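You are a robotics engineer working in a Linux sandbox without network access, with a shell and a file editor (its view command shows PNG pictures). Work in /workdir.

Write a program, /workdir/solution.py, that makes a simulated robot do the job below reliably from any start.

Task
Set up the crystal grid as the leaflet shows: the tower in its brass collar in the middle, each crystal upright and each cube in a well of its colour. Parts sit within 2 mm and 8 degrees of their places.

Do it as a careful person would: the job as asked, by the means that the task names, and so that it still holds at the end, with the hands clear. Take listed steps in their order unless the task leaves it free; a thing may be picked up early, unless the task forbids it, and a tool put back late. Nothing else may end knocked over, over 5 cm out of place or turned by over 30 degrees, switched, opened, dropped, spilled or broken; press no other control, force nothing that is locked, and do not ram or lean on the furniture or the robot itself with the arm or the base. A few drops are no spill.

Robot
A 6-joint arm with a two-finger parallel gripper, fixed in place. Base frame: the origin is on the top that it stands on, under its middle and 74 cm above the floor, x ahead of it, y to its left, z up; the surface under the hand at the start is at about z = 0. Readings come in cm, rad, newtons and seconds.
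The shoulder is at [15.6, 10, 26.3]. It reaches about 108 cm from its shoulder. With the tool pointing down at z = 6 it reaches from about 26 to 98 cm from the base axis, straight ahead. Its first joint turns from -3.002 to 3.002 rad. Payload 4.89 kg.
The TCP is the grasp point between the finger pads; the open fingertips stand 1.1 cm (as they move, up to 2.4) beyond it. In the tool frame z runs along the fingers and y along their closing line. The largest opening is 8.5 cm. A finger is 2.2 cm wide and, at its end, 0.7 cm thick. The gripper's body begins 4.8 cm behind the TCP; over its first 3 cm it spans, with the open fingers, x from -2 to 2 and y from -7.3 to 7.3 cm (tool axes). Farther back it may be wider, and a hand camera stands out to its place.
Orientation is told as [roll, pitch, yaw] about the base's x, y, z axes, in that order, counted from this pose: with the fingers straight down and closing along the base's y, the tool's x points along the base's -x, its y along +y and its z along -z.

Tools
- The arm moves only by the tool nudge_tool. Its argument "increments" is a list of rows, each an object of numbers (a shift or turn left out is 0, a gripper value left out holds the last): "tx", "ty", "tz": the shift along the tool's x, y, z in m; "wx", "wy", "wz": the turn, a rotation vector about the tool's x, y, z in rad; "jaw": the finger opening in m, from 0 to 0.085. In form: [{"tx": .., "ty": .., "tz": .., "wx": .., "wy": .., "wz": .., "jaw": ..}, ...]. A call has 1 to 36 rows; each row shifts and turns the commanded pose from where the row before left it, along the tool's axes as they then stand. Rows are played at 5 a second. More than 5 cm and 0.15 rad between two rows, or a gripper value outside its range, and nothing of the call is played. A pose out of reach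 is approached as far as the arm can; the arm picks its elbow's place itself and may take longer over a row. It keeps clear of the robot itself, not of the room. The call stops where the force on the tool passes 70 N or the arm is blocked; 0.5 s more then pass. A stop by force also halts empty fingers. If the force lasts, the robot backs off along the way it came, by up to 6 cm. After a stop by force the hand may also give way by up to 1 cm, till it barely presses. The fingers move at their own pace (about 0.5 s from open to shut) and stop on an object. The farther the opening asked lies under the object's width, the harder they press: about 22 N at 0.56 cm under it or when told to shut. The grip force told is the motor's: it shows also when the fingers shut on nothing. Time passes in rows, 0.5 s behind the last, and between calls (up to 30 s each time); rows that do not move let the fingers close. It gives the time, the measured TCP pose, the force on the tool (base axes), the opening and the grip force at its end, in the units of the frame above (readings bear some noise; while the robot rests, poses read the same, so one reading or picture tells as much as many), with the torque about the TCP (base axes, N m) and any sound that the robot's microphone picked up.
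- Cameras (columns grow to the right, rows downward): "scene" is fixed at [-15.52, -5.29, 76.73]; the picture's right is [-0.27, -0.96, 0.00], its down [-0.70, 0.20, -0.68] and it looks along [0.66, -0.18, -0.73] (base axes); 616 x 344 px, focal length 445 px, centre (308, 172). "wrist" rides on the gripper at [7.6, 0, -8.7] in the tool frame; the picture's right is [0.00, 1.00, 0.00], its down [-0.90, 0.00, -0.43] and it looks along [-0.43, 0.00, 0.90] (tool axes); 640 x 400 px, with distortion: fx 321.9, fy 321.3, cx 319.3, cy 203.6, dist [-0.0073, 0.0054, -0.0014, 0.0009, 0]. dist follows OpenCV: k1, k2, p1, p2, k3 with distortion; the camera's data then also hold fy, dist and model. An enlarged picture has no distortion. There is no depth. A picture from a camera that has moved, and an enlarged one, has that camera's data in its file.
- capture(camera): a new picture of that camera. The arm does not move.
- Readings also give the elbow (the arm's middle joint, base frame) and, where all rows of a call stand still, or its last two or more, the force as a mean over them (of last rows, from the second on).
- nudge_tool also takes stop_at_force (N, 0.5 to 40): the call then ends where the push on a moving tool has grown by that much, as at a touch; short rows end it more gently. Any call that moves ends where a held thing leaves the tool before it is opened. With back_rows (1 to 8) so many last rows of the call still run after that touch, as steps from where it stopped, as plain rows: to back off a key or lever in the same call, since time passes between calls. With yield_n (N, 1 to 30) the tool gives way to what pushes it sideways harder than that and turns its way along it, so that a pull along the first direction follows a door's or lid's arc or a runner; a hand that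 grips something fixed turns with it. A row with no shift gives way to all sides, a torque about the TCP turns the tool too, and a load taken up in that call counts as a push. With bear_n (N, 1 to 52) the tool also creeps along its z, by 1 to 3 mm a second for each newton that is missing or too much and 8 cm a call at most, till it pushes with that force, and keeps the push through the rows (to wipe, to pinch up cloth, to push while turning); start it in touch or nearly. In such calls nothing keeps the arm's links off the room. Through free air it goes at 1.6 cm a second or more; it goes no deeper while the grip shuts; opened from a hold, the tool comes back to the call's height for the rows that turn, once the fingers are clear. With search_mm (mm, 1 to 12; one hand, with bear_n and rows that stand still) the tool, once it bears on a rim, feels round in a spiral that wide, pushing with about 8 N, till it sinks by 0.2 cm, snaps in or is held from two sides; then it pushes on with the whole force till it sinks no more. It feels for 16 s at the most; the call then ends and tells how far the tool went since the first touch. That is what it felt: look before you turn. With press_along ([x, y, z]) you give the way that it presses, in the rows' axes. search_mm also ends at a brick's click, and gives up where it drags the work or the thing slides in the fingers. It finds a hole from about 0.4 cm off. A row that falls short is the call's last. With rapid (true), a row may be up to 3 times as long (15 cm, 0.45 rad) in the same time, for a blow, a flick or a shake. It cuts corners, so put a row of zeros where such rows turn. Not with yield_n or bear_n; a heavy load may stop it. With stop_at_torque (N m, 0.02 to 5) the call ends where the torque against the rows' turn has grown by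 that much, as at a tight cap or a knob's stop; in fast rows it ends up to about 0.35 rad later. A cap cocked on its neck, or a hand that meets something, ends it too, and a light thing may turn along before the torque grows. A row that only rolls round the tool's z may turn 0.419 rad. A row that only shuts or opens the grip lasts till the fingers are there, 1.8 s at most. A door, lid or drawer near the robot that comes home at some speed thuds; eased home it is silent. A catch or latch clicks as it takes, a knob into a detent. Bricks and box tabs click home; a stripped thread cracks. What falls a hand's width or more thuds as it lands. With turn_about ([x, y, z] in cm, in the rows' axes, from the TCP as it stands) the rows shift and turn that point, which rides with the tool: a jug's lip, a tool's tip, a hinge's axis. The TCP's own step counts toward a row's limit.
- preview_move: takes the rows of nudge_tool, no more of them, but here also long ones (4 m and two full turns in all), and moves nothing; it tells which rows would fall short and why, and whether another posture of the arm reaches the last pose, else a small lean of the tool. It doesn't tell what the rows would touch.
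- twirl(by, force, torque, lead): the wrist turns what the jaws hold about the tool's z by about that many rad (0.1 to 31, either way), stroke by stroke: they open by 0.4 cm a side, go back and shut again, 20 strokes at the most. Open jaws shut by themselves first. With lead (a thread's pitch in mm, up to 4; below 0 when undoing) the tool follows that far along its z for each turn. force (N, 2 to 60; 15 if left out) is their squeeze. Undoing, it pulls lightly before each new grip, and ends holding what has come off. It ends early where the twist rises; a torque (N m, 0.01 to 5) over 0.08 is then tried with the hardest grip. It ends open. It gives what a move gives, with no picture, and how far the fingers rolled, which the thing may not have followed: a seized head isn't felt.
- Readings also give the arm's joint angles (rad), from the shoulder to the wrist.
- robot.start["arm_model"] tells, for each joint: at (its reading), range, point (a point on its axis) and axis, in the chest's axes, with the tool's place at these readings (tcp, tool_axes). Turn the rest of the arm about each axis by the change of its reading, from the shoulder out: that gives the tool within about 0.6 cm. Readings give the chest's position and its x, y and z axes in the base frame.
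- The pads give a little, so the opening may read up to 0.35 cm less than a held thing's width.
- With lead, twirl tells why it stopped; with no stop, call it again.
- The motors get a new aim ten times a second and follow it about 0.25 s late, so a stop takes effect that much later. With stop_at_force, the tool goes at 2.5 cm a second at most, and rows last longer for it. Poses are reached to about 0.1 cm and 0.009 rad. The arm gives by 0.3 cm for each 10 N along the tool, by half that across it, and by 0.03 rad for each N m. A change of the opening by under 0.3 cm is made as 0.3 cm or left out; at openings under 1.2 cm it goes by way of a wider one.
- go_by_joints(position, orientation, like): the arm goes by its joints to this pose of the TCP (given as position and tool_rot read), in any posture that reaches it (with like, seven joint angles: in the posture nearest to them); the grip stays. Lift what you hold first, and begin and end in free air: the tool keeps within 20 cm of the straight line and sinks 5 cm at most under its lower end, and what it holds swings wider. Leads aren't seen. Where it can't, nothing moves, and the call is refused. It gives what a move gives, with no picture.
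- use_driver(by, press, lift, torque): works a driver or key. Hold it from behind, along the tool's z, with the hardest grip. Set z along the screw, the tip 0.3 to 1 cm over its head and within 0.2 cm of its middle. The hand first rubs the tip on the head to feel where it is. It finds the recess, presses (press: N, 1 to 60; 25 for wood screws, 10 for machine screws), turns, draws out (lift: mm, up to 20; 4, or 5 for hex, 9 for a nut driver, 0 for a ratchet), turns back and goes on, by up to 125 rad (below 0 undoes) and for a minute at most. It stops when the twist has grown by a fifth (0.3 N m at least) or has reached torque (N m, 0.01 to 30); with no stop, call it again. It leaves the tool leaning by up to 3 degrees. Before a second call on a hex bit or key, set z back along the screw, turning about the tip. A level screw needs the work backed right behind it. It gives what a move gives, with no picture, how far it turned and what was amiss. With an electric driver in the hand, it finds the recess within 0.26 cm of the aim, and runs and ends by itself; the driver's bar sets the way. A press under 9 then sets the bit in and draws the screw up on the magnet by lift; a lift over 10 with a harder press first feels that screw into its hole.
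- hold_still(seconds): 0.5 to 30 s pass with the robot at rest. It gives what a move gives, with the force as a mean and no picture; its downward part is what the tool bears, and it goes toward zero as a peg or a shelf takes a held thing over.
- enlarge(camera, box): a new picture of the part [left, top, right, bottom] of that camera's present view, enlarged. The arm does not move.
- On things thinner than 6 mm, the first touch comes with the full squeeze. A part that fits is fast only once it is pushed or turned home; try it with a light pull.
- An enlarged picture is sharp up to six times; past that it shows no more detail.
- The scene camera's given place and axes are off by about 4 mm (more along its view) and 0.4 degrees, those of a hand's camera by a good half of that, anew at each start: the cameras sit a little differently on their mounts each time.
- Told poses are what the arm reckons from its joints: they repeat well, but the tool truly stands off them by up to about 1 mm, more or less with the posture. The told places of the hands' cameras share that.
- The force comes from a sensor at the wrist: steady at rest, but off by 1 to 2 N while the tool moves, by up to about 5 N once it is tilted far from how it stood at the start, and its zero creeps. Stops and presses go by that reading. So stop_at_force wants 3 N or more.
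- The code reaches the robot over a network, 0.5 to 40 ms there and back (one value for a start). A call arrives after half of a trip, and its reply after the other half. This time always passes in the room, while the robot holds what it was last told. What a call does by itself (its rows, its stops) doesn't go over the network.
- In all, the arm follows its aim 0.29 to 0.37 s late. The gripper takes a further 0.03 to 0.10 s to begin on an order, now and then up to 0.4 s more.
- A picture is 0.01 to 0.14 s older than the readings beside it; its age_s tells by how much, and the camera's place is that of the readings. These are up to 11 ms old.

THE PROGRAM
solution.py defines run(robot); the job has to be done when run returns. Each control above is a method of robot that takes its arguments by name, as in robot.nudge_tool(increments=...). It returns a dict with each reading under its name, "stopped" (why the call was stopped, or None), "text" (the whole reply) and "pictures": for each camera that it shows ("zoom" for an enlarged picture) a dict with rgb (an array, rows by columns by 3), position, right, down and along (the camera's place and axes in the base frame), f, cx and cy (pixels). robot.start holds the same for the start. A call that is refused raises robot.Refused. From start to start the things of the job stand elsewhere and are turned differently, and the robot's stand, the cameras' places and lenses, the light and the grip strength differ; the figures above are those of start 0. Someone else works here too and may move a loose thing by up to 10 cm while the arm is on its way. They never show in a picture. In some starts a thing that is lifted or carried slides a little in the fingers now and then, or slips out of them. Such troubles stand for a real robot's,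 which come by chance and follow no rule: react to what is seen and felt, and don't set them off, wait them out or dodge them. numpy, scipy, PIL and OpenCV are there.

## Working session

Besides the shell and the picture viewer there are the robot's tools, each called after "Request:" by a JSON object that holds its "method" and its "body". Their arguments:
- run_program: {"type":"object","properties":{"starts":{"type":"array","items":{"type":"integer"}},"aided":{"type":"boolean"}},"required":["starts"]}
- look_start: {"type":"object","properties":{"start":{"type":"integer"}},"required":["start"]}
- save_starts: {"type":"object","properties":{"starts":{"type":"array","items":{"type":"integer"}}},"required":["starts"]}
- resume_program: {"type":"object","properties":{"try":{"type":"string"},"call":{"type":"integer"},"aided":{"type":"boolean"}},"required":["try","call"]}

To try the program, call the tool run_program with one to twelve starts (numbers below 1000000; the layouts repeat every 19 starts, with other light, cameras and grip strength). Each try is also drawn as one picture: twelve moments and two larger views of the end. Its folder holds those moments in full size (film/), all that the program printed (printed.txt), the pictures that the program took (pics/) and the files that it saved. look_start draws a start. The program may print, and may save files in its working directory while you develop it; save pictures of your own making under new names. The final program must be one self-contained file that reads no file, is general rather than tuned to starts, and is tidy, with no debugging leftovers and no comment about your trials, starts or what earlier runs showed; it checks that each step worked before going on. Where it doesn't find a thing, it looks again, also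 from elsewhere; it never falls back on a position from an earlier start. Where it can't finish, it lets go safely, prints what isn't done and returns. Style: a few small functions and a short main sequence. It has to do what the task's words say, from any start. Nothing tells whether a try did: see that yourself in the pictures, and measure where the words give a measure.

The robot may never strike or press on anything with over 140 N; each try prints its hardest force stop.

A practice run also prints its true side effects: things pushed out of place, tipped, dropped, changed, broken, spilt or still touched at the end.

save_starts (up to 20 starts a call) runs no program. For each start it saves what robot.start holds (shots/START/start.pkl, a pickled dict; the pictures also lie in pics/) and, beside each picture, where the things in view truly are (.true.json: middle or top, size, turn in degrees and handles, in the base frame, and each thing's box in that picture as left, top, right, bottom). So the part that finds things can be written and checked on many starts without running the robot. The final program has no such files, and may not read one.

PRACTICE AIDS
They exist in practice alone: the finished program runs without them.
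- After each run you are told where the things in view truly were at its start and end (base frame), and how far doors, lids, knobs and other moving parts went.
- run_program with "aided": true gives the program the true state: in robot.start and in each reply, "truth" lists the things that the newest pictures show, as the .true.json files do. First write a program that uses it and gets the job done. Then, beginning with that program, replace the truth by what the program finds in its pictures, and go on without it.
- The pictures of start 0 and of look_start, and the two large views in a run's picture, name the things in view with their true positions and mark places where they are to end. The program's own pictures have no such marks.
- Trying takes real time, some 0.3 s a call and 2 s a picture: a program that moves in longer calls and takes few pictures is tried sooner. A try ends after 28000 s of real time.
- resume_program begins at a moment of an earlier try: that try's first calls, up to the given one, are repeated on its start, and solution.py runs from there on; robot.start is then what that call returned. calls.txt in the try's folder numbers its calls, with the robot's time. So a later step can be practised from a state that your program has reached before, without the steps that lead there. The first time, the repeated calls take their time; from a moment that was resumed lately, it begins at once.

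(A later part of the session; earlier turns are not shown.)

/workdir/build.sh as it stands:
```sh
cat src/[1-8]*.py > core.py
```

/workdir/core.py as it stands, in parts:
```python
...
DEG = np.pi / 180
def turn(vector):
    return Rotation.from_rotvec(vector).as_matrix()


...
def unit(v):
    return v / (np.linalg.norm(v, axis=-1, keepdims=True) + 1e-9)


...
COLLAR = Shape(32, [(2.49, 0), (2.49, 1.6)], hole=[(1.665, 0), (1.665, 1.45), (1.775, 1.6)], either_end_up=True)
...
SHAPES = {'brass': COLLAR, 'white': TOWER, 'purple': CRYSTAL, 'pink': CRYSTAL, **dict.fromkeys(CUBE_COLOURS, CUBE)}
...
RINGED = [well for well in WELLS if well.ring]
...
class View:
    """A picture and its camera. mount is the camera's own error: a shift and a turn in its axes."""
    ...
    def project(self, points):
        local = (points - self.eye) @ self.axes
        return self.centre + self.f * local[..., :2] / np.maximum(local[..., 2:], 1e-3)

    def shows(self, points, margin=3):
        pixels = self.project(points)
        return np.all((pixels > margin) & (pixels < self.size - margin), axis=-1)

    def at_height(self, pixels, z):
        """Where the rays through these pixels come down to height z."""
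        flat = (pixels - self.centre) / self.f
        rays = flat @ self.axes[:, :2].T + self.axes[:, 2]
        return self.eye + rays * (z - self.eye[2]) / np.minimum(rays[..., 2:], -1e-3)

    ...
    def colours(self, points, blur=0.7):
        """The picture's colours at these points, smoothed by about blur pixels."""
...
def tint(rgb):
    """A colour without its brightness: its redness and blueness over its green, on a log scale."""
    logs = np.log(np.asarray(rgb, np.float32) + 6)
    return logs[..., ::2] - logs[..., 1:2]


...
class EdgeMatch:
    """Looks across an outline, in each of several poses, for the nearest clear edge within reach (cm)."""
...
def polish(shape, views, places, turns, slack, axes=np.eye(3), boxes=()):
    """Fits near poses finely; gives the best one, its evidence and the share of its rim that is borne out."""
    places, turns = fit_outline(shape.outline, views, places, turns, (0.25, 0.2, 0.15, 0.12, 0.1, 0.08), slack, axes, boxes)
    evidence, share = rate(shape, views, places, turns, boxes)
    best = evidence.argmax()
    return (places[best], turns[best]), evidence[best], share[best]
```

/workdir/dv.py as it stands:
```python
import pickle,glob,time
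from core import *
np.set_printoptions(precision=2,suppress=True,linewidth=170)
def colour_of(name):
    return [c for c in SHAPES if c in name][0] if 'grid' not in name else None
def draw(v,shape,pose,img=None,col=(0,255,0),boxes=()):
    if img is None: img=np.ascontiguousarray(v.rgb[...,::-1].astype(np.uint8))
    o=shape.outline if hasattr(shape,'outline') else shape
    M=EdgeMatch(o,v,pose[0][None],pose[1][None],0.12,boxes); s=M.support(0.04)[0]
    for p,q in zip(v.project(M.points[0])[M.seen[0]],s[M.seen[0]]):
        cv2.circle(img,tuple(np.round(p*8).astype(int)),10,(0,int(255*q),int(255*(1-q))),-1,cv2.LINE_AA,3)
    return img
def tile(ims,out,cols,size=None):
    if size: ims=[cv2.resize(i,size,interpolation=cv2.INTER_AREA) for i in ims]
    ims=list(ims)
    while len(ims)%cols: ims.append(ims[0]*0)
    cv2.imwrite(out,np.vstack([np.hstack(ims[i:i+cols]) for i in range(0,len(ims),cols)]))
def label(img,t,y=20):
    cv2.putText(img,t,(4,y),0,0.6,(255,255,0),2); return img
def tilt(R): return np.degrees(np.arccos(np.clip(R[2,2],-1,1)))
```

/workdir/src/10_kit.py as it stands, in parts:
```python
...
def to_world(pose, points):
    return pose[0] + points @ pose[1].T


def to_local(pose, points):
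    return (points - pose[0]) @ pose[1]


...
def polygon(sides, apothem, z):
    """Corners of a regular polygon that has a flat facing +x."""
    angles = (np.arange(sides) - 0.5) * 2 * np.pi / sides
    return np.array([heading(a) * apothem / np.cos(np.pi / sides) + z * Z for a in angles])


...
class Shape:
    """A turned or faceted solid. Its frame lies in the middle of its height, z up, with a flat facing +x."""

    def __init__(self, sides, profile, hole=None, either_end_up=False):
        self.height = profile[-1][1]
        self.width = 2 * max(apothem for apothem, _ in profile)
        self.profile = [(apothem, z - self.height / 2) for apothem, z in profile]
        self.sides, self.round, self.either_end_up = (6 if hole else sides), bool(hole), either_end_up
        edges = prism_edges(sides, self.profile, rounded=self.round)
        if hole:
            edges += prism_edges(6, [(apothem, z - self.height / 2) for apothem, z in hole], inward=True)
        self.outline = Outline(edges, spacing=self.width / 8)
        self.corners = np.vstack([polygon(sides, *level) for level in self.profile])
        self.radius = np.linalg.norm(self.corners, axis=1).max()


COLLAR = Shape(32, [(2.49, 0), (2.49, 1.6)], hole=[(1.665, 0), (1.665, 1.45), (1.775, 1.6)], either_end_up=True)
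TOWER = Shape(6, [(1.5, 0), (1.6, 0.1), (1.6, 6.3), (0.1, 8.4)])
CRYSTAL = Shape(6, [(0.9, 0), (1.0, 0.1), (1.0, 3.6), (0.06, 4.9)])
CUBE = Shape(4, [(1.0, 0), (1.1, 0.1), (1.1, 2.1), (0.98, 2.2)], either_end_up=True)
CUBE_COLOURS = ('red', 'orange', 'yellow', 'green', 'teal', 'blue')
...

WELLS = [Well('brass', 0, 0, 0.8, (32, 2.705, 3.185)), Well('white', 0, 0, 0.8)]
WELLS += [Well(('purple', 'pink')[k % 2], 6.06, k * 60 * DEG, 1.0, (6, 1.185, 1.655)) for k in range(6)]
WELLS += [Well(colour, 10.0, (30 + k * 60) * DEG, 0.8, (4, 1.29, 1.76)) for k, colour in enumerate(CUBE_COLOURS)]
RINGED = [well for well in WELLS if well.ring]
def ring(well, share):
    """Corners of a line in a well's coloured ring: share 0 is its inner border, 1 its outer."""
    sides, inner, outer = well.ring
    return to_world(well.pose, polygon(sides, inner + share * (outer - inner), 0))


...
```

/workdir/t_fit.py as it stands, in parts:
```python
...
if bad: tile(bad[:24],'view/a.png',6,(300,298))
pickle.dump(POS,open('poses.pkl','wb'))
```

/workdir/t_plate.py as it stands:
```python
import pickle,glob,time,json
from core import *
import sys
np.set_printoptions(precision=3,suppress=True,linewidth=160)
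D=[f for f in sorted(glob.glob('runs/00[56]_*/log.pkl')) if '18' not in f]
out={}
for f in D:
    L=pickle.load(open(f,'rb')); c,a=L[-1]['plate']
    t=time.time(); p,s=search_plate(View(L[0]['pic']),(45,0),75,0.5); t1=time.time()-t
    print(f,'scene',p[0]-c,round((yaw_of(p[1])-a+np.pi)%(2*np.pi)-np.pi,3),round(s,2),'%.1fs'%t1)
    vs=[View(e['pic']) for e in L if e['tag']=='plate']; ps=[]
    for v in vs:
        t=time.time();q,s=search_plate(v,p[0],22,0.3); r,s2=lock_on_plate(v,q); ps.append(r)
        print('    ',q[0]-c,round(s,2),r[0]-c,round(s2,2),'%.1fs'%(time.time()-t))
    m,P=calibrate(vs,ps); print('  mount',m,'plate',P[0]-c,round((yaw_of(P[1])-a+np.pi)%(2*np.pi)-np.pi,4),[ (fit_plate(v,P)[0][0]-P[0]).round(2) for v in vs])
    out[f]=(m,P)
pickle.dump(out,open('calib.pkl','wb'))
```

```bash
cd /workdir; cat > t_prof.py <<'E'
from dv import *
import core
np.set_printoptions(precision=3)
C=pickle.load(open('calib.pkl','rb'))
# offsets of the horizontal ring edges / vertical edges, by level
def groups(sh):
    o=sh.outline; z=o.points[:,2]+sh.height/2; hor=np.abs(o.along[:,2])<0.01; r=np.linalg.norm(o.points[:,:2],axis=1)
    return [('ring z=%.2f%s'%(a,' in' if sh is COLLAR and q<2.2 else '') if h else 'side %d'%np.searchsorted([p[1]+sh.height/2 for p in sh.profile],a)+(' in' if sh is COLLAR and q<2.2 else '')) for a,h,q in zip(z,hor,r)]
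res={}
for f,(m,P) in C.items():
    L=pickle.load(open(f,'rb'))
    for e in L:
        if e['tag'] not in('near','far') or e['target']['tilt']>0: continue
        t=e['target']; sh=SHAPES[colour_of(t['name'])]; v=View(e['pic'],m)
        c=np.array(t['centre']); c[2]=t['foot_top_z'][0]+sh.height/2
        p,ev,s=polish(sh,[v],c[None],turn(Z*t['yaw']*DEG)[None],(1,1,.001,.001,.001,.1))
        if s<0.7: continue
        M=EdgeMatch(sh.outline,v,p[0][None],p[1][None],0.12); G=groups(sh)
        for i in np.flatnonzero(M.strength[0]>0.6):
            n=M.across[0,i]@p[1]; q=sh.outline.points[i]; al=sh.outline.along[i]
            out=unit(np.cross(al,Z)) if abs(al[2])<0.01 else unit(q*[1,1,0])/np.cos(np.pi/sh.sides)
            if out@q<0: out=-out
            res.setdefault((sh.height,G[i],e['tag']),[]).append([M.offset[0,i],n@out,n[2]])
for k in sorted(res):
    r=np.array(res[k])
    if len(r)<40: continue
    x=least_squares(lambda x:np.r_[r[:,1:]@x-r[:,0],x[1]*0.3],[0,0],loss='cauchy',f_scale=0.015).x
    print(k,len(r),'d apothem %.3f dz %.3f'%tuple(x),'mad %.3f'%np.median(np.abs(r[:,1:]@x-r[:,0])))
E
python3 t_prof.py
```

```text
(1.6, 'ring z=0.00', 'far') 140 d apothem 0.022 dz 0.051 mad 0.002
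(1.6, 'ring z=0.00', 'near') 134 d apothem 0.037 dz 0.047 mad 0.005
(1.6, 'ring z=0.00 in', 'far') 97 d apothem -0.006 dz -0.008 mad 0.003
(1.6, 'ring z=0.00 in', 'near') 100 d apothem -0.002 dz 0.001 mad 0.002
(1.6, 'ring z=1.45 in', 'far') 197 d apothem -0.007 dz 0.033 mad 0.004
(1.6, 'ring z=1.45 in', 'near') 198 d apothem 0.001 dz 0.044 mad 0.005
(1.6, 'ring z=1.60', 'far') 351 d apothem -0.026 dz 0.041 mad 0.007
(1.6, 'ring z=1.60', 'near') 352 d apothem -0.014 dz 0.039 mad 0.009
(1.6, 'ring z=1.60 in', 'far') 190 d apothem 0.001 dz 0.024 mad 0.003
(1.6, 'ring z=1.60 in', 'near') 195 d apothem 0.010 dz 0.032 mad 0.005
(1.6, 'side 1', 'far') 65 d apothem 0.005 dz 0.000 mad 0.016
(1.6, 'side 1', 'near') 66 d apothem 0.021 dz 0.000 mad 0.010
(1.6, 'side 1 in', 'far') 172 d apothem -0.012 dz -0.084 mad 0.019
(1.6, 'side 1 in', 'near') 177 d apothem 0.001 dz -0.112 mad 0.013
(2.2, 'ring z=0.10', 'far') 782 d apothem 0.005 dz 0.001 mad 0.003
(2.2, 'ring z=0.10', 'near') 807 d apothem 0.013 dz 0.011 mad 0.003
(2.2, 'ring z=2.10', 'far') 1856 d apothem 0.008 dz -0.010 mad 0.003
(2.2, 'ring z=2.10', 'near') 1952 d apothem 0.014 dz 0.004 mad 0.004
(2.2, 'ring z=2.20', 'far') 1547 d apothem 0.011 dz 0.033 mad 0.005
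(2.2, 'ring z=2.20', 'near') 1591 d apothem 0.017 dz 0.047 mad 0.006
(2.2, 'side 2', 'far') 1073 d apothem 0.006 dz 0.000 mad 0.004
(2.2, 'side 2', 'near') 1134 d apothem 0.014 dz 0.000 mad 0.004
(2.2, 'side 3', 'far') 223 d apothem 0.187 dz -0.000 mad 0.033
(2.2, 'side 3', 'near') 236 d apothem 0.172 dz -0.000 mad 0.019
(4.9, 'ring z=0.10', 'far') 820 d apothem 0.007 dz -0.028 mad 0.005
(4.9, 'ring z=0.10', 'near') 859 d apothem 0.014 dz -0.044 mad 0.004
(4.9, 'ring z=3.60', 'far') 1940 d apothem 0.010 dz 0.008 mad 0.003
(4.9, 'ring z=3.60', 'near') 1950 d apothem 0.016 dz 0.016 mad 0.003
(4.9, 'side 2', 'far') 3138 d apothem 0.007 dz 0.000 mad 0.004
(4.9, 'side 2', 'near') 3247 d apothem 0.014 dz 0.000 mad 0.004
(4.9, 'side 3', 'far') 2302 d apothem 0.021 dz -0.000 mad 0.003
(4.9, 'side 3', 'near') 2459 d apothem 0.030 dz -0.000 mad 0.004
(8.4, 'ring z=0.10', 'far') 110 d apothem 0.009 dz 0.021 mad 0.004
(8.4, 'ring z=0.10', 'near') 145 d apothem 0.017 dz 0.021 mad 0.004
(8.4, 'ring z=6.30', 'far') 329 d apothem 0.015 dz -0.022 mad 0.004
(8.4, 'ring z=6.30', 'near') 330 d apothem 0.017 dz -0.013 mad 0.003
(8.4, 'side 2', 'far') 415 d apothem 0.012 dz 0.000 mad 0.005
(8.4, 'side 2', 'near') 579 d apothem 0.015 dz 0.000 mad 0.005
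(8.4, 'side 3', 'far') 334 d apothem 0.041 dz 0.000 mad 0.006
(8.4, 'side 3', 'near') 402 d apothem 0.050 dz 0.000 mad 0.008
```

```bash
cd /workdir; sed -i "s/6.06, k \* 60 \* DEG, 1.0, (6, 1.185, 1.655)/6.0, k * 60 * DEG, 1.0, (6, 1.175, 1.64)/; s/(4, 1.29, 1.76)/(4, 1.277, 1.743)/; s/(32, 2.705, 3.185)/(32, 2.68, 3.153)/; s/Well(colour, 10.0/Well(colour, 9.9/" src/10_kit.py; sh build.sh; python3 t_plate.py | grep mount | cut -c1-100; python3 t_prof.py
```

```text
  mount [ 0.049 -0.059  0.286  0.003  0.004 -0.   ] plate [ 0.012 -0.03   0.   ] 0.001 [array([ 0.  
  mount [ 0.103  0.029  0.244  0.004 -0.001 -0.001] plate [-0.022 -0.127  0.   ] -0.005 [array([ 0.,
  mount [-0.34   0.016  0.422 -0.003 -0.002 -0.   ] plate [-0.021  0.023  0.   ] -0.0025 [array([ 0.
  mount [-0.062  0.087  0.377  0.003 -0.001 -0.002] plate [-0.082  0.013  0.   ] -0.0002 [array([0. 
  mount [-0.2    0.031 -0.005  0.003  0.001  0.001] plate [ 0.03 -0.02  0.  ] -0.0059 [array([-0.  ,
  mount [-0.037 -0.093  0.147  0.002  0.006  0.001] plate [-0.027  0.065  0.   ] 0.003 [array([-0.01
  mount [ 0.056  0.046  0.428  0.001 -0.001 -0.001] plate [0.039 0.068 0.   ] 0.0019 [array([ 0., -0
  mount [-0.28  -0.044  0.294  0.001 -0.004 -0.002] plate [-0.013  0.013  0.   ] -0.0022 [array([0.0
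  mount [ 0.157 -0.036  0.177  0.002  0.001  0.001] plate [-0.026  0.006  0.   ] -0.0002 [array([ 0.
  mount [ 0.113 -0.005 -0.187 -0.001  0.002  0.001] plate [-0.1   -0.054  0.   ] -0.0016 [array([ 0.
  mount [-0.066 -0.096  0.356  0.002  0.003  0.003] plate [-0.068  0.069  0.   ] -0.0028 [array([-0.
  mount [-0.091 -0.075  0.091 -0.001  0.003  0.001] plate [-0.     0.053  0.   ] -0.0013 [array([ 0.
(1.6, 'ring z=0.00', 'far') 135 d apothem 0.004 dz 0.074 mad 0.003
(1.6, 'ring z=0.00', 'near') 134 d apothem 0.001 dz 0.089 mad 0.007
(1.6, 'ring z=0.00 in', 'far') 88 d apothem -0.022 dz 0.019 mad 0.005
(1.6, 'ring z=0.00 in', 'near') 101 d apothem -0.025 dz 0.030 mad 0.004
(1.6, 'ring z=1.45 in', 'far') 178 d apothem -0.018 dz 0.039 mad 0.005
(1.6, 'ring z=1.45 in', 'near') 198 d apothem -0.021 dz 0.048 mad 0.004
(1.6, 'ring z=1.60', 'far') 319 d apothem -0.043 dz 0.055 mad 0.007
(1.6, 'ring z=1.60', 'near') 352 d apothem -0.002 dz -0.050 mad 0.012
(1.6, 'ring z=1.60 in', 'far') 172 d apothem -0.012 dz 0.037 mad 0.004
(1.6, 'ring z=1.60 in', 'near') 195 d apothem -0.015 dz 0.037 mad 0.005
(1.6, 'side 1', 'far') 59 d apothem -0.007 dz 0.000 mad 0.007
(1.6, 'side 1', 'near') 66 d apothem -0.008 dz 0.000 mad 0.006
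(1.6, 'side 1 in', 'far') 156 d apothem -0.009 dz -0.046 mad 0.020
(1.6, 'side 1 in', 'near') 172 d apothem -0.018 dz -0.067 mad 0.015
(2.2, 'ring z=0.10', 'far') 810 d apothem -0.001 dz 0.003 mad 0.003
(2.2, 'ring z=0.10', 'near') 807 d apothem -0.001 dz 0.007 mad 0.002
(2.2, 'ring z=2.10', 'far') 1920 d apothem 0.001 dz -0.020 mad 0.003
(2.2, 'ring z=2.10', 'near') 1952 d apothem 0.000 dz -0.019 mad 0.003
(2.2, 'ring z=2.20', 'far') 1624 d apothem 0.005 dz 0.020 mad 0.004
(2.2, 'ring z=2.20', 'near') 1641 d apothem 0.005 dz 0.024 mad 0.006
(2.2, 'side 2', 'far') 1113 d apothem -0.001 dz 0.000 mad 0.004
(2.2, 'side 2', 'near') 1130 d apothem -0.001 dz 0.000 mad 0.003
(2.2, 'side 3', 'far') 236 d apothem 0.161 dz -0.000 mad 0.036
(2.2, 'side 3', 'near') 243 d apothem 0.106 dz -0.000 mad 0.018
(4.9, 'ring z=0.10', 'far') 819 d apothem 0.001 dz -0.006 mad 0.003
(4.9, 'ring z=0.10', 'near') 860 d apothem 0.000 dz -0.008 mad 0.003
(4.9, 'ring z=3.60', 'far') 1939 d apothem 0.003 dz -0.002 mad 0.002
(4.9, 'ring z=3.60', 'near') 1950 d apothem 0.002 dz -0.002 mad 0.002
(4.9, 'side 2', 'far') 3131 d apothem 0.001 dz 0.000 mad 0.003
(4.9, 'side 2', 'near') 3262 d apothem 0.000 dz 0.000 mad 0.003
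(4.9, 'side 3', 'far') 2326 d apothem 0.008 dz -0.000 mad 0.003
(4.9, 'side 3', 'near') 2494 d apothem 0.006 dz -0.000 mad 0.003
(8.4, 'ring z=0.10', 'far') 110 d apothem -0.001 dz 0.058 mad 0.004
(8.4, 'ring z=0.10', 'near') 145 d apothem 0.001 dz 0.071 mad 0.003
(8.4, 'ring z=6.30', 'far') 330 d apothem 0.002 dz -0.036 mad 0.003
(8.4, 'ring z=6.30', 'near') 330 d apothem -0.002 dz -0.035 mad 0.004
(8.4, 'side 2', 'far') 411 d apothem -0.000 dz 0.000 mad 0.003
(8.4, 'side 2', 'near') 582 d apothem -0.002 dz 0.000 mad 0.003
(8.4, 'side 3', 'far') 334 d apothem 0.016 dz 0.000 mad 0.006
(8.4, 'side 3', 'near') 412 d apothem 0.011 dz 0.000 mad 0.007
```

```bash
cd /workdir; python3 - <<'E'
s=open('/workdir/src/10_kit.py').read()
s=s.replace("Shape(32, [(2.49, 0), (2.49, 1.6)], hole=[(1.665, 0), (1.665, 1.45), (1.775, 1.6)], either_end_up=True)","Shape(32, [(2.41, 0), (2.49, 0.08), (2.49, 1.55), (2.44, 1.6)], hole=[(1.64, 0), (1.64, 1.48), (1.76, 1.6)])")
s=s.replace("[(1.5, 0), (1.6, 0.1), (1.6, 6.3), (0.1, 8.4)]","[(1.45, 0), (1.6, 0.16), (1.6, 6.26), (0.11, 8.4)]")
s=s.replace("(0.06, 4.9)","(0.07, 4.9)")
s=s.replace("(1.1, 2.1), (0.98, 2.2)], either_end_up=True)","(1.1, 2.08), (0.98, 2.2)])")
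s=s.replace(", either_end_up=False","").replace("self.sides, self.round, self.either_end_up = (6 if hole else sides), bool(hole), either_end_up","self.sides, self.round = (6 if hole else sides), bool(hole)")
open('/workdir/src/10_kit.py','w').write(s)
E
sh build.sh; python3 t_fit.py
```

```text
start11 purple [-0.04  0.1  -0.26] tilt 89/90 yaw 29.2 ev 23.6 sh 0.87 
start11 red [ 0.05 -0.04 -0.1 ] tilt 1/90 yaw 10.6 ev 15.2 sh 0.89 
start11 green [ 0.   -0.03  0.11] tilt 28/28 yaw -0.3 ev 20.4 sh 0.84 
start2 white [-0.1  -0.06  0.23] tilt 89/90 yaw -2.1 ev -5.8 sh 0.31 
start2 red [ 0.22 -0.03  0.59] tilt 27/90 yaw 0.1 ev 7.0 sh 0.69 BAD
start2 orange [ 0.03 -0.24  0.31] tilt 1/0 yaw -0.1 ev 17.2 sh 0.80 BAD
start6 pink [-0.1  -0.08 -0.32] tilt 1/0 yaw -0.7 ev 15.4 sh 0.83 BAD
start6 yellow [ 0.07  0.03 -0.06] tilt 2/90 yaw 6.6 ev 12.0 sh 0.82 
start6 blue [0.04 0.11 0.26] tilt 2/90 yaw -3.4 ev 13.2 sh 0.81 
start6 orange [-0.02 -0.04  0.19] tilt 11/90 yaw -0.7 ev 10.9 sh 0.76 
start0 orange [-0.08 -0.    0.04] tilt 30/30 yaw 8.0 ev 19.2 sh 0.95 
start1 pink [ 0.   -0.05 -0.09] tilt 88/90 yaw -24.9 ev 19.2 sh 0.83 
start10 pink [0.03 0.04 0.02] tilt 90/90 yaw -14.6 ev 23.4 sh 0.95 
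start10 green [-0.    0.17 -0.02] tilt 8/0 yaw -0.5 ev 12.4 sh 0.75 BAD
start10 blue [ 0.   -0.02  0.  ] tilt 6/0 yaw -0.5 ev 11.4 sh 0.70 BAD
start12 blue [ 0.05  0.05 -0.38] tilt 24/24 yaw -0.3 ev 17.6 sh 0.89 BAD
start14 purple [ 0.12 -0.06 -0.49] tilt 1/0 yaw -0.3 ev 19.2 sh 0.86 BAD
start14 pink [-0.22  0.1  -0.36] tilt 2/0 yaw 12.1 ev -0.0 sh 0.46 BAD
start14 purple [-0.05 -0.02 -0.12] tilt 90/90 yaw -22.1 ev 13.3 sh 0.65 
start17 red [ 0.05 -0.01  0.11] tilt 2/90 yaw -1.1 ev 11.5 sh 0.70 
start17 green [-0.06  0.06 -0.05] tilt 0/90 yaw -0.4 ev 15.5 sh 0.88 
start4 brass [-0.14  0.04  0.01] tilt 13/14 yaw -1.1 ev 37.6 sh 0.72 
start4 purple [ 0.31 -0.1  -0.51] tilt 6/0 yaw 3.8 ev 0.2 sh 0.37 BAD
start4 green [-0.07  0.15 -0.18] tilt 7/0 yaw -0.1 ev 13.2 sh 0.77 BAD
start5 purple [-0.06  0.01 -0.12] tilt 90/90 yaw -3.4 ev 15.2 sh 0.85 
start5 purple [0.05 0.02 0.  ] tilt 7/0 yaw -1.2 ev 7.7 sh 0.60 BAD
start5 pink [-0.09  0.13  0.09] tilt 90/90 yaw 10.9 ev 26.3 sh 0.96 
start5 teal [-0.04  0.1  -0.  ] tilt 44/45 yaw -16.4 ev 20.7 sh 0.94 
start8 pink [ 0.05 -0.51  0.28] tilt 7/0 yaw -28.5 ev -1.4 sh 0.35 BAD
start8 purple [-0.04  0.01 -0.06] tilt 90/90 yaw 23.9 ev 25.5 sh 0.90 
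1.6 11 [-0.03  0.02 -0.02  0.35 -0.18  0.79] [0.05 0.06 0.08 0.24 0.21 0.05] 0.6988279328323149
2.2 57 [-0.03  0.01  0.04  0.45 -0.1   0.86] [0.06 0.07 0.1  0.66 0.39 0.07] 0.6992549965715187
4.9 59 [-0.03  0.01 -0.03  0.24  0.02  0.85] [0.06 0.07 0.1  0.29 0.56 0.09] 0.6271987943166194
8.4 11 [-0.01  0.01 -0.05  0.23  0.01  0.87] [0.05 0.04 0.1  0.14 0.2  0.07] 0.6893723313312431
0.12655254630815416
```

View /workdir/view/a.png

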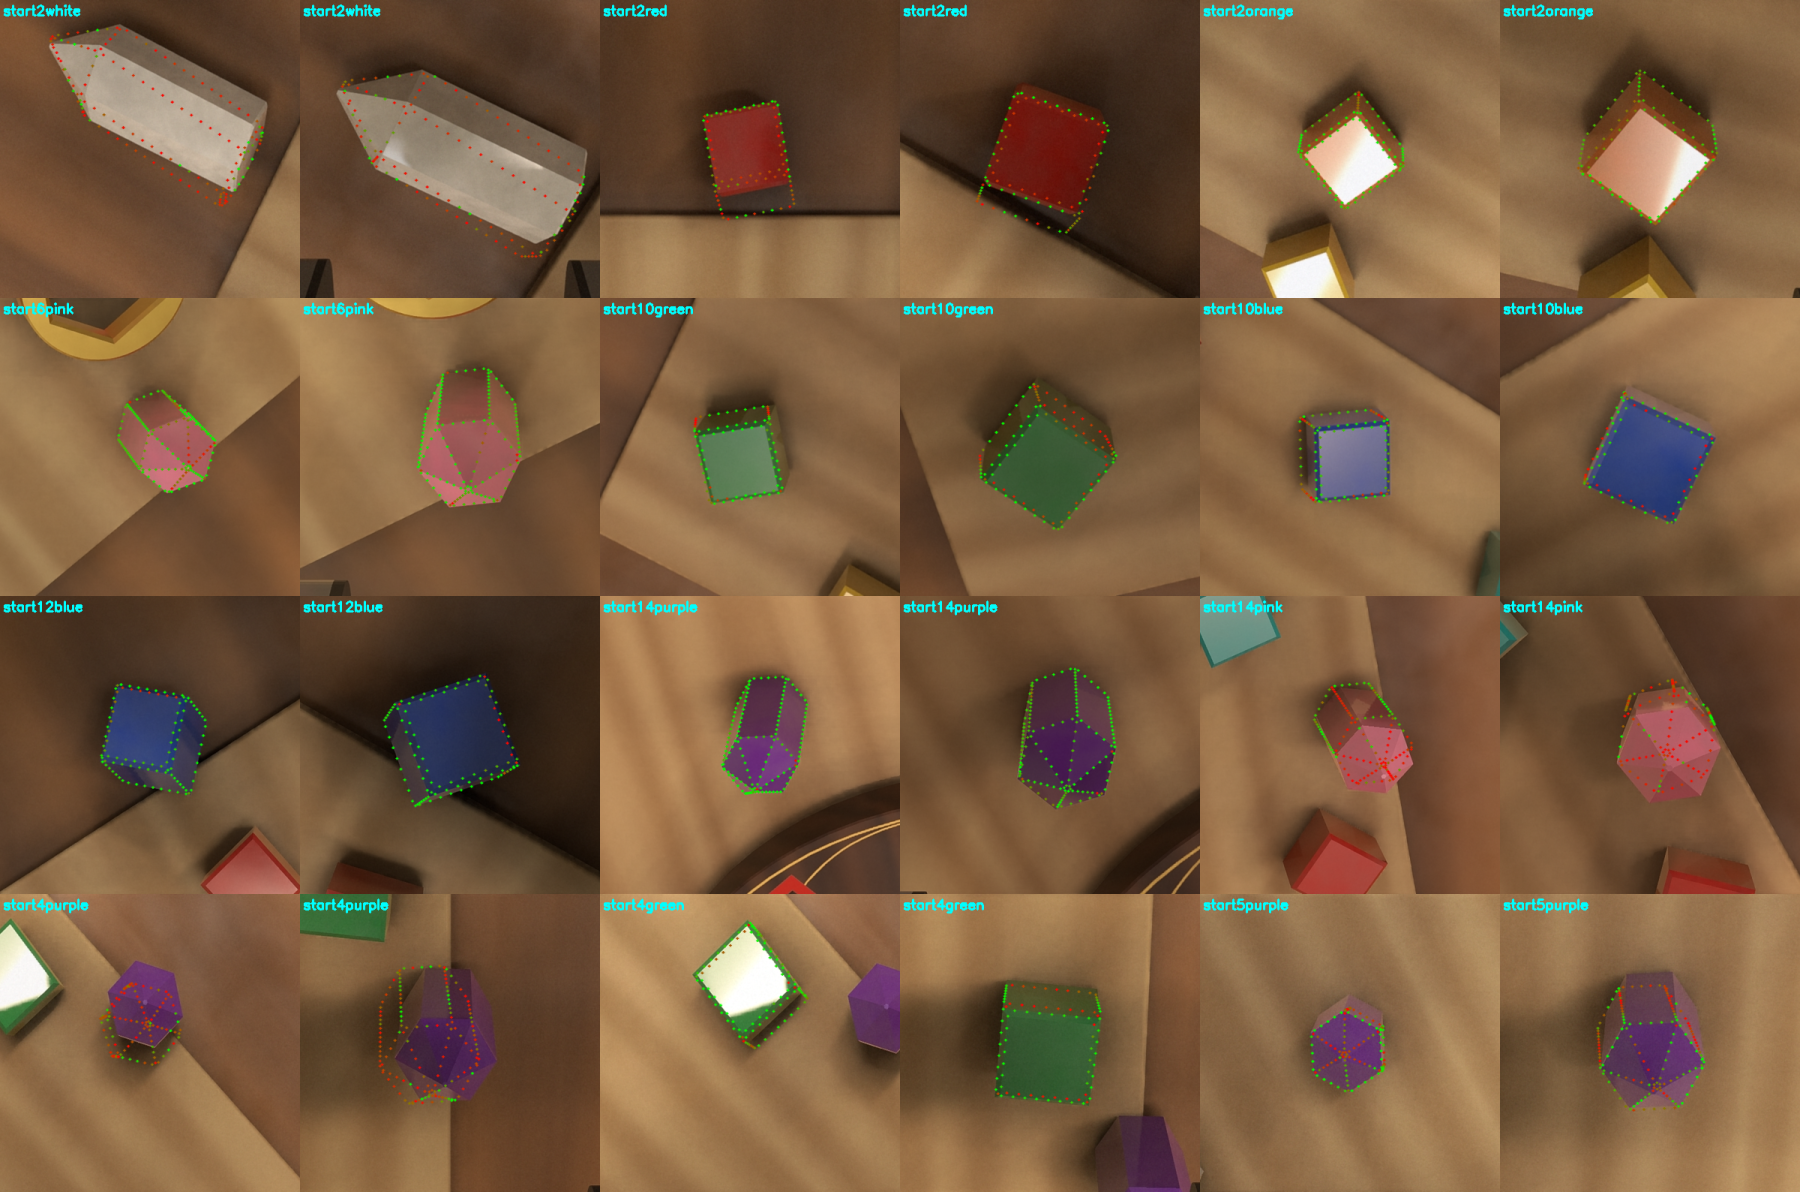

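```bash
cd /workdir; cat > t_col.py <<'E'
from dv import *
import matplotlib; matplotlib.use('Agg'); import matplotlib.pyplot as plt
C=pickle.load(open('calib.pkl','rb')); POS=pickle.load(open('poses.pkl','rb'))
fig,ax=plt.subplots(3,4,figsize=(20,14)); ax=ax.ravel()
PC=dict(brass='olive',white='gray',purple='purple',pink='hotpink',red='red',orange='darkorange',yellow='gold',green='green',teal='teal',blue='blue')
for k,(f,(m,P)) in enumerate(C.items()):
    L=pickle.load(open(f,'rb'))
    ringc={}
    for e in L:
        if e['tag']=='plate':
            v=View(e['pic'],m)
            for w in RINGED:
                pts=to_world(P,ring(w,0.5)); pts=pts[v.shows(pts)]
                if len(pts): ringc.setdefault(w.colour,[]).extend(v.colours(pts[None])[0])
    for e in L:
        if e['tag']!='survey': continue
        v=View(e['pic'],m); T=tint(cv2.GaussianBlur(v.rgb,(0,0),0.8)); allm=np.zeros(T.shape[:2],np.uint8)
        for (ff,name,c),p in POS.items():
            if ff!=f or not v.shows(p[0]) or v.project(p[0])[1]>240: continue
            col=colour_of(name); mask=np.zeros_like(allm); cv2.fillConvexPoly(mask,cv2.convexHull(v.project(to_world(p,SHAPES[col].corners)).astype(np.int32)),1)
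            allm|=mask
            if col=='brass': cv2.fillConvexPoly(mask,v.project(to_world(p,polygon(6,1.8,0.8))).astype(np.int32),0)
            mask=cv2.erode(mask,np.ones((3,3))); q=T[mask>0][::3]; ax[k].scatter(q[:,0],q[:,1],s=2,c=PC[col],zorder=2)
        allm=cv2.dilate(allm,np.ones((7,7)))
        uv=np.stack(np.meshgrid(np.arange(640),np.arange(T.shape[0])),-1); W=to_local(P,v.at_height(uv,0.5))
        ok=(allm==0)&(uv[...,1]<240)&(np.abs(W[...,0])>14)&(np.abs(W[...,0])<46)&(W[...,1]<12)&(W[...,1]>-22)
        b=(np.abs(W[...,0])<36)&(np.abs(W[...,1])<13)
        q=T[ok&b][::20]; ax[k].scatter(q[:,0],q[:,1],s=1,c='c',zorder=3); q=T[ok&~b][::20]; ax[k].scatter(q[:,0],q[:,1],s=1,c='k',zorder=3)
    for c,x in ringc.items(): t=np.median(tint(x),0); ax[k].scatter(*t,marker='*',s=250,c=PC[c],edgecolors='k',zorder=4)
    print(f[9:-8],{c:np.median(tint(x),0).round(2).tolist() for c,x in ringc.items()}) if k<3 else 0
    ax[k].set_xlim(-1.5,1.8);ax[k].set_ylim(-1.9,1.3);ax[k].set_title(f);ax[k].grid()
plt.tight_layout();plt.savefig('view/a.png',dpi=90)
E
python3 t_col.py
```

```text
Traceback (most recent call last):
  File "/workdir/t_col.py", line 2, in <module>
    import matplotlib; matplotlib.use('Agg'); import matplotlib.pyplot as plt
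    ^^^^^^^^^^^^^^^^^
ModuleNotFoundError: No module named 'matplotlib'
```

View /workdir/view/a.png

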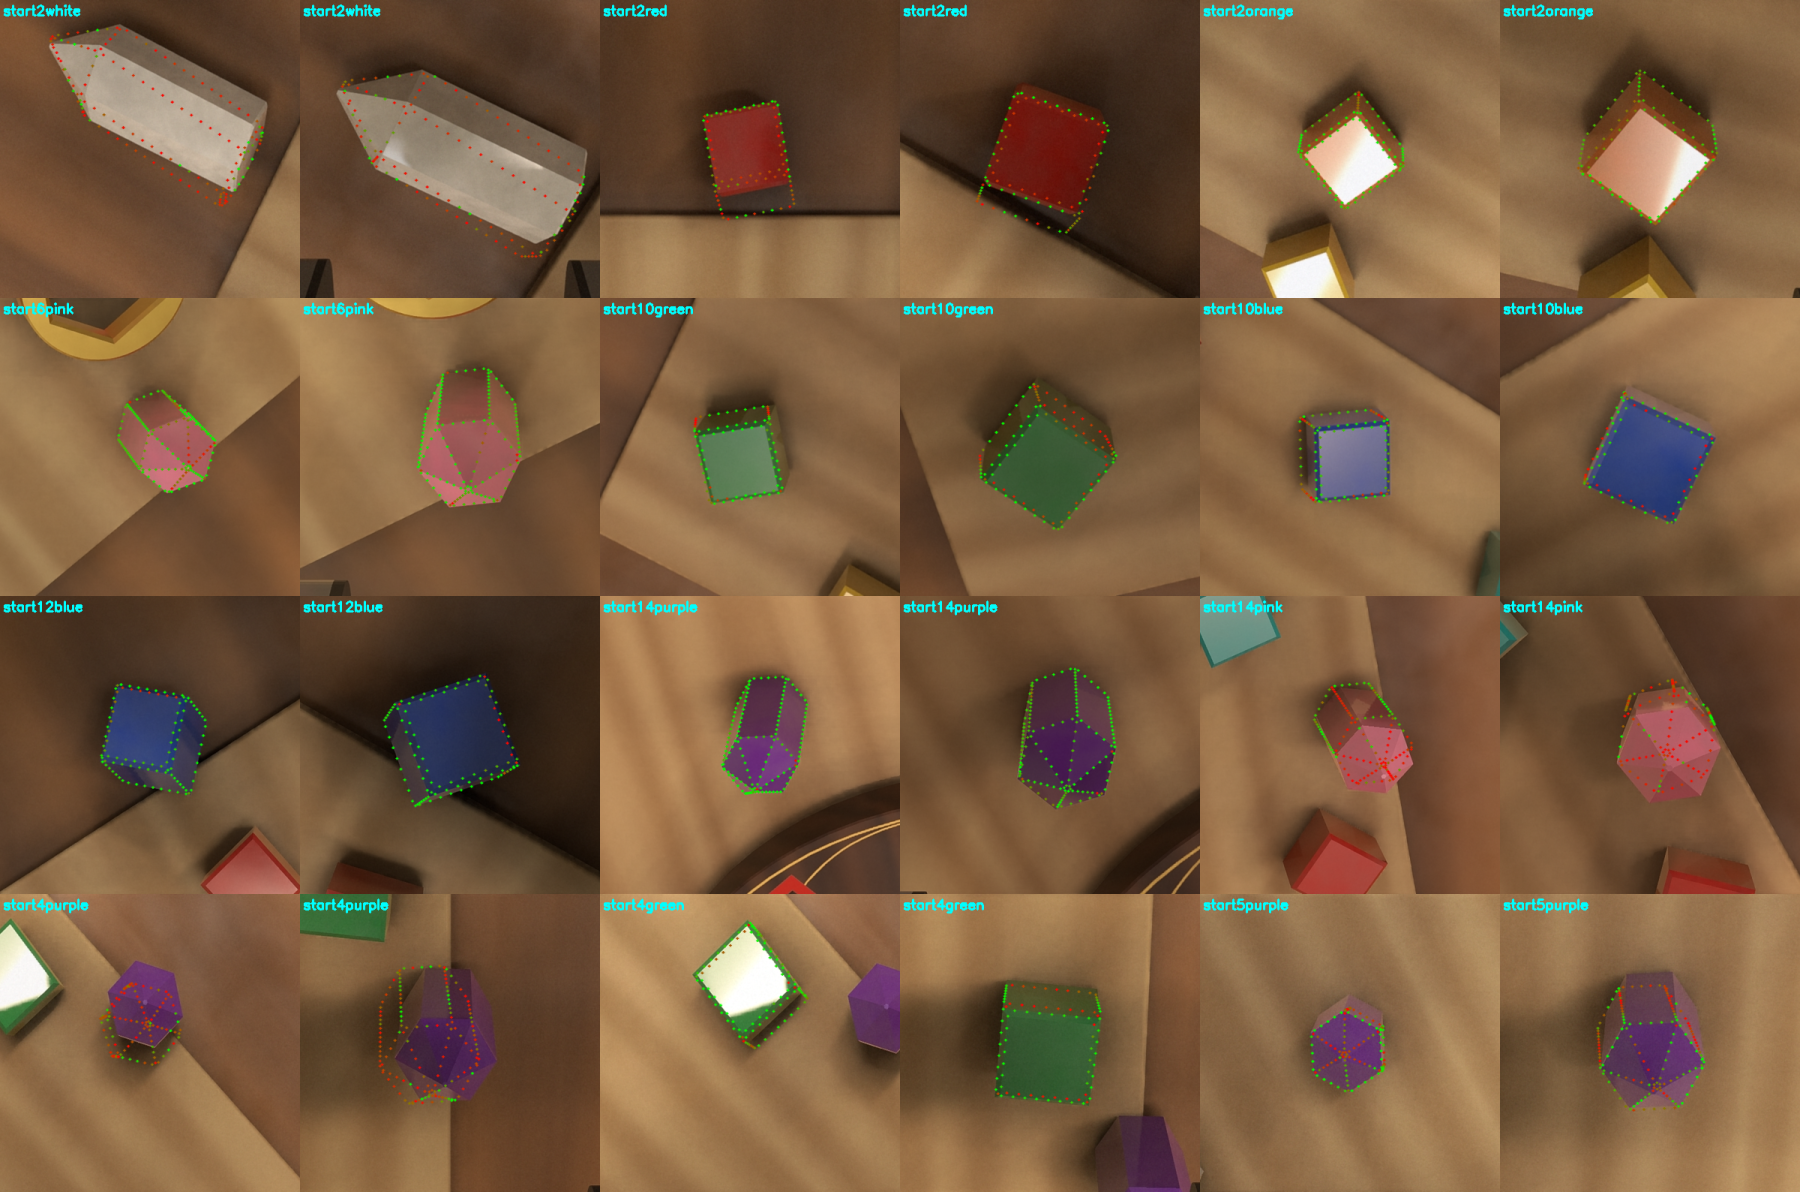

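```bash
cd /workdir; python3 - <<'E'
s=open('t_col.py').read()
s=s.replace("import matplotlib; matplotlib.use('Agg'); import matplotlib.pyplot as plt","""
BG=dict(olive=(0,128,128),gray=(128,128,128),purple=(160,0,128),hotpink=(180,105,255),red=(0,0,255),darkorange=(0,140,255),gold=(0,215,255),green=(0,160,0),teal=(128,128,0),blue=(255,0,0),c=(255,255,0),k=(0,0,0))
class A:
    def __init__(s):
        s.im=np.full((420,420,3),255,np.uint8)
        for g in np.arange(-2,2,.5): cv2.line(s.im,s.p(g,-2),s.p(g,2),(220,220,220) if g else (150,150,150)); cv2.line(s.im,s.p(-2,g),s.p(2,g),(220,220,220) if g else (150,150,150))
    def p(s,x,y): return int((x+1.5)*127),int((1.4-y)*127)
    def scatter(s,x,y,c,marker=None,**k):
        for a,b in zip(np.atleast_1d(x),np.atleast_1d(y)):
            if marker: cv2.circle(s.im,s.p(a,b),7,(0,0,0),1)
            else: cv2.circle(s.im,s.p(a,b),0,BG[c],-1)
""".replace("def scatter(s,","def scatter(me,").replace("cv2.circle(s.im,s.p(a,b)","cv2.circle(me.im,me.p(a,b)"))
s=s.replace("fig,ax=plt.subplots(3,4,figsize=(20,14)); ax=ax.ravel()","ax=[A() for i in range(12)]")
s=s.replace("ax[k].set_xlim(-1.5,1.8);ax[k].set_ylim(-1.9,1.3);ax[k].set_title(f);ax[k].grid()","label(ax[k].im,f[9:-8])")
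s=s.replace("plt.tight_layout();plt.savefig('view/a.png',dpi=90)","tile([a.im for a in ax],'view/a.png',4)").replace("[::3]","")
open('t_col.py','w').write(s)
E
python3 t_col.py
```

```text
start11 {'brass': [0.25, -0.75], 'purple': [0.6700000166893005, 0.800000011920929], 'pink': [0.5299999713897705, 0.05999999865889549], 'red': [1.2799999713897705, -0.27000001072883606], 'orange': [0.7200000286102295, -1.2400000095367432], 'yellow': [0.23000000417232513, -1.4700000286102295], 'green': [-0.7200000286102295, -0.699999988079071], 'teal': [-0.8299999833106995, -0.10999999940395355], 'blue': [-0.2800000011920929, 0.6399999856948853]}
start2 {'brass': [0.23000000417232513, -0.699999988079071], 'purple': [0.6399999856948853, 0.8100000023841858], 'pink': [0.5099999904632568, 0.09000000357627869], 'red': [1.2400000095367432, -0.2199999988079071], 'orange': [0.699999988079071, -1.1399999856948853], 'yellow': [0.20000000298023224, -1.340000033378601], 'green': [-0.699999988079071, -0.6399999856948853], 'teal': [-0.800000011920929, -0.07999999821186066], 'blue': [-0.2800000011920929, 0.6700000166893005]}
start6 {'brass': [0.23999999463558197, -0.7599999904632568], 'purple': [0.6299999952316284, 0.7699999809265137], 'pink': [0.550000011920929, 0.07999999821186066], 'red': [1.190000057220459, -0.23000000417232513], 'orange': [0.699999988079071, -1.149999976158142], 'yellow': [0.20999999344348907, -1.2999999523162842], 'green': [-0.6700000166893005, -0.6700000166893005], 'teal': [-0.8600000143051147, -0.10999999940395355], 'blue': [-0.2800000011920929, 0.6299999952316284]}
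```

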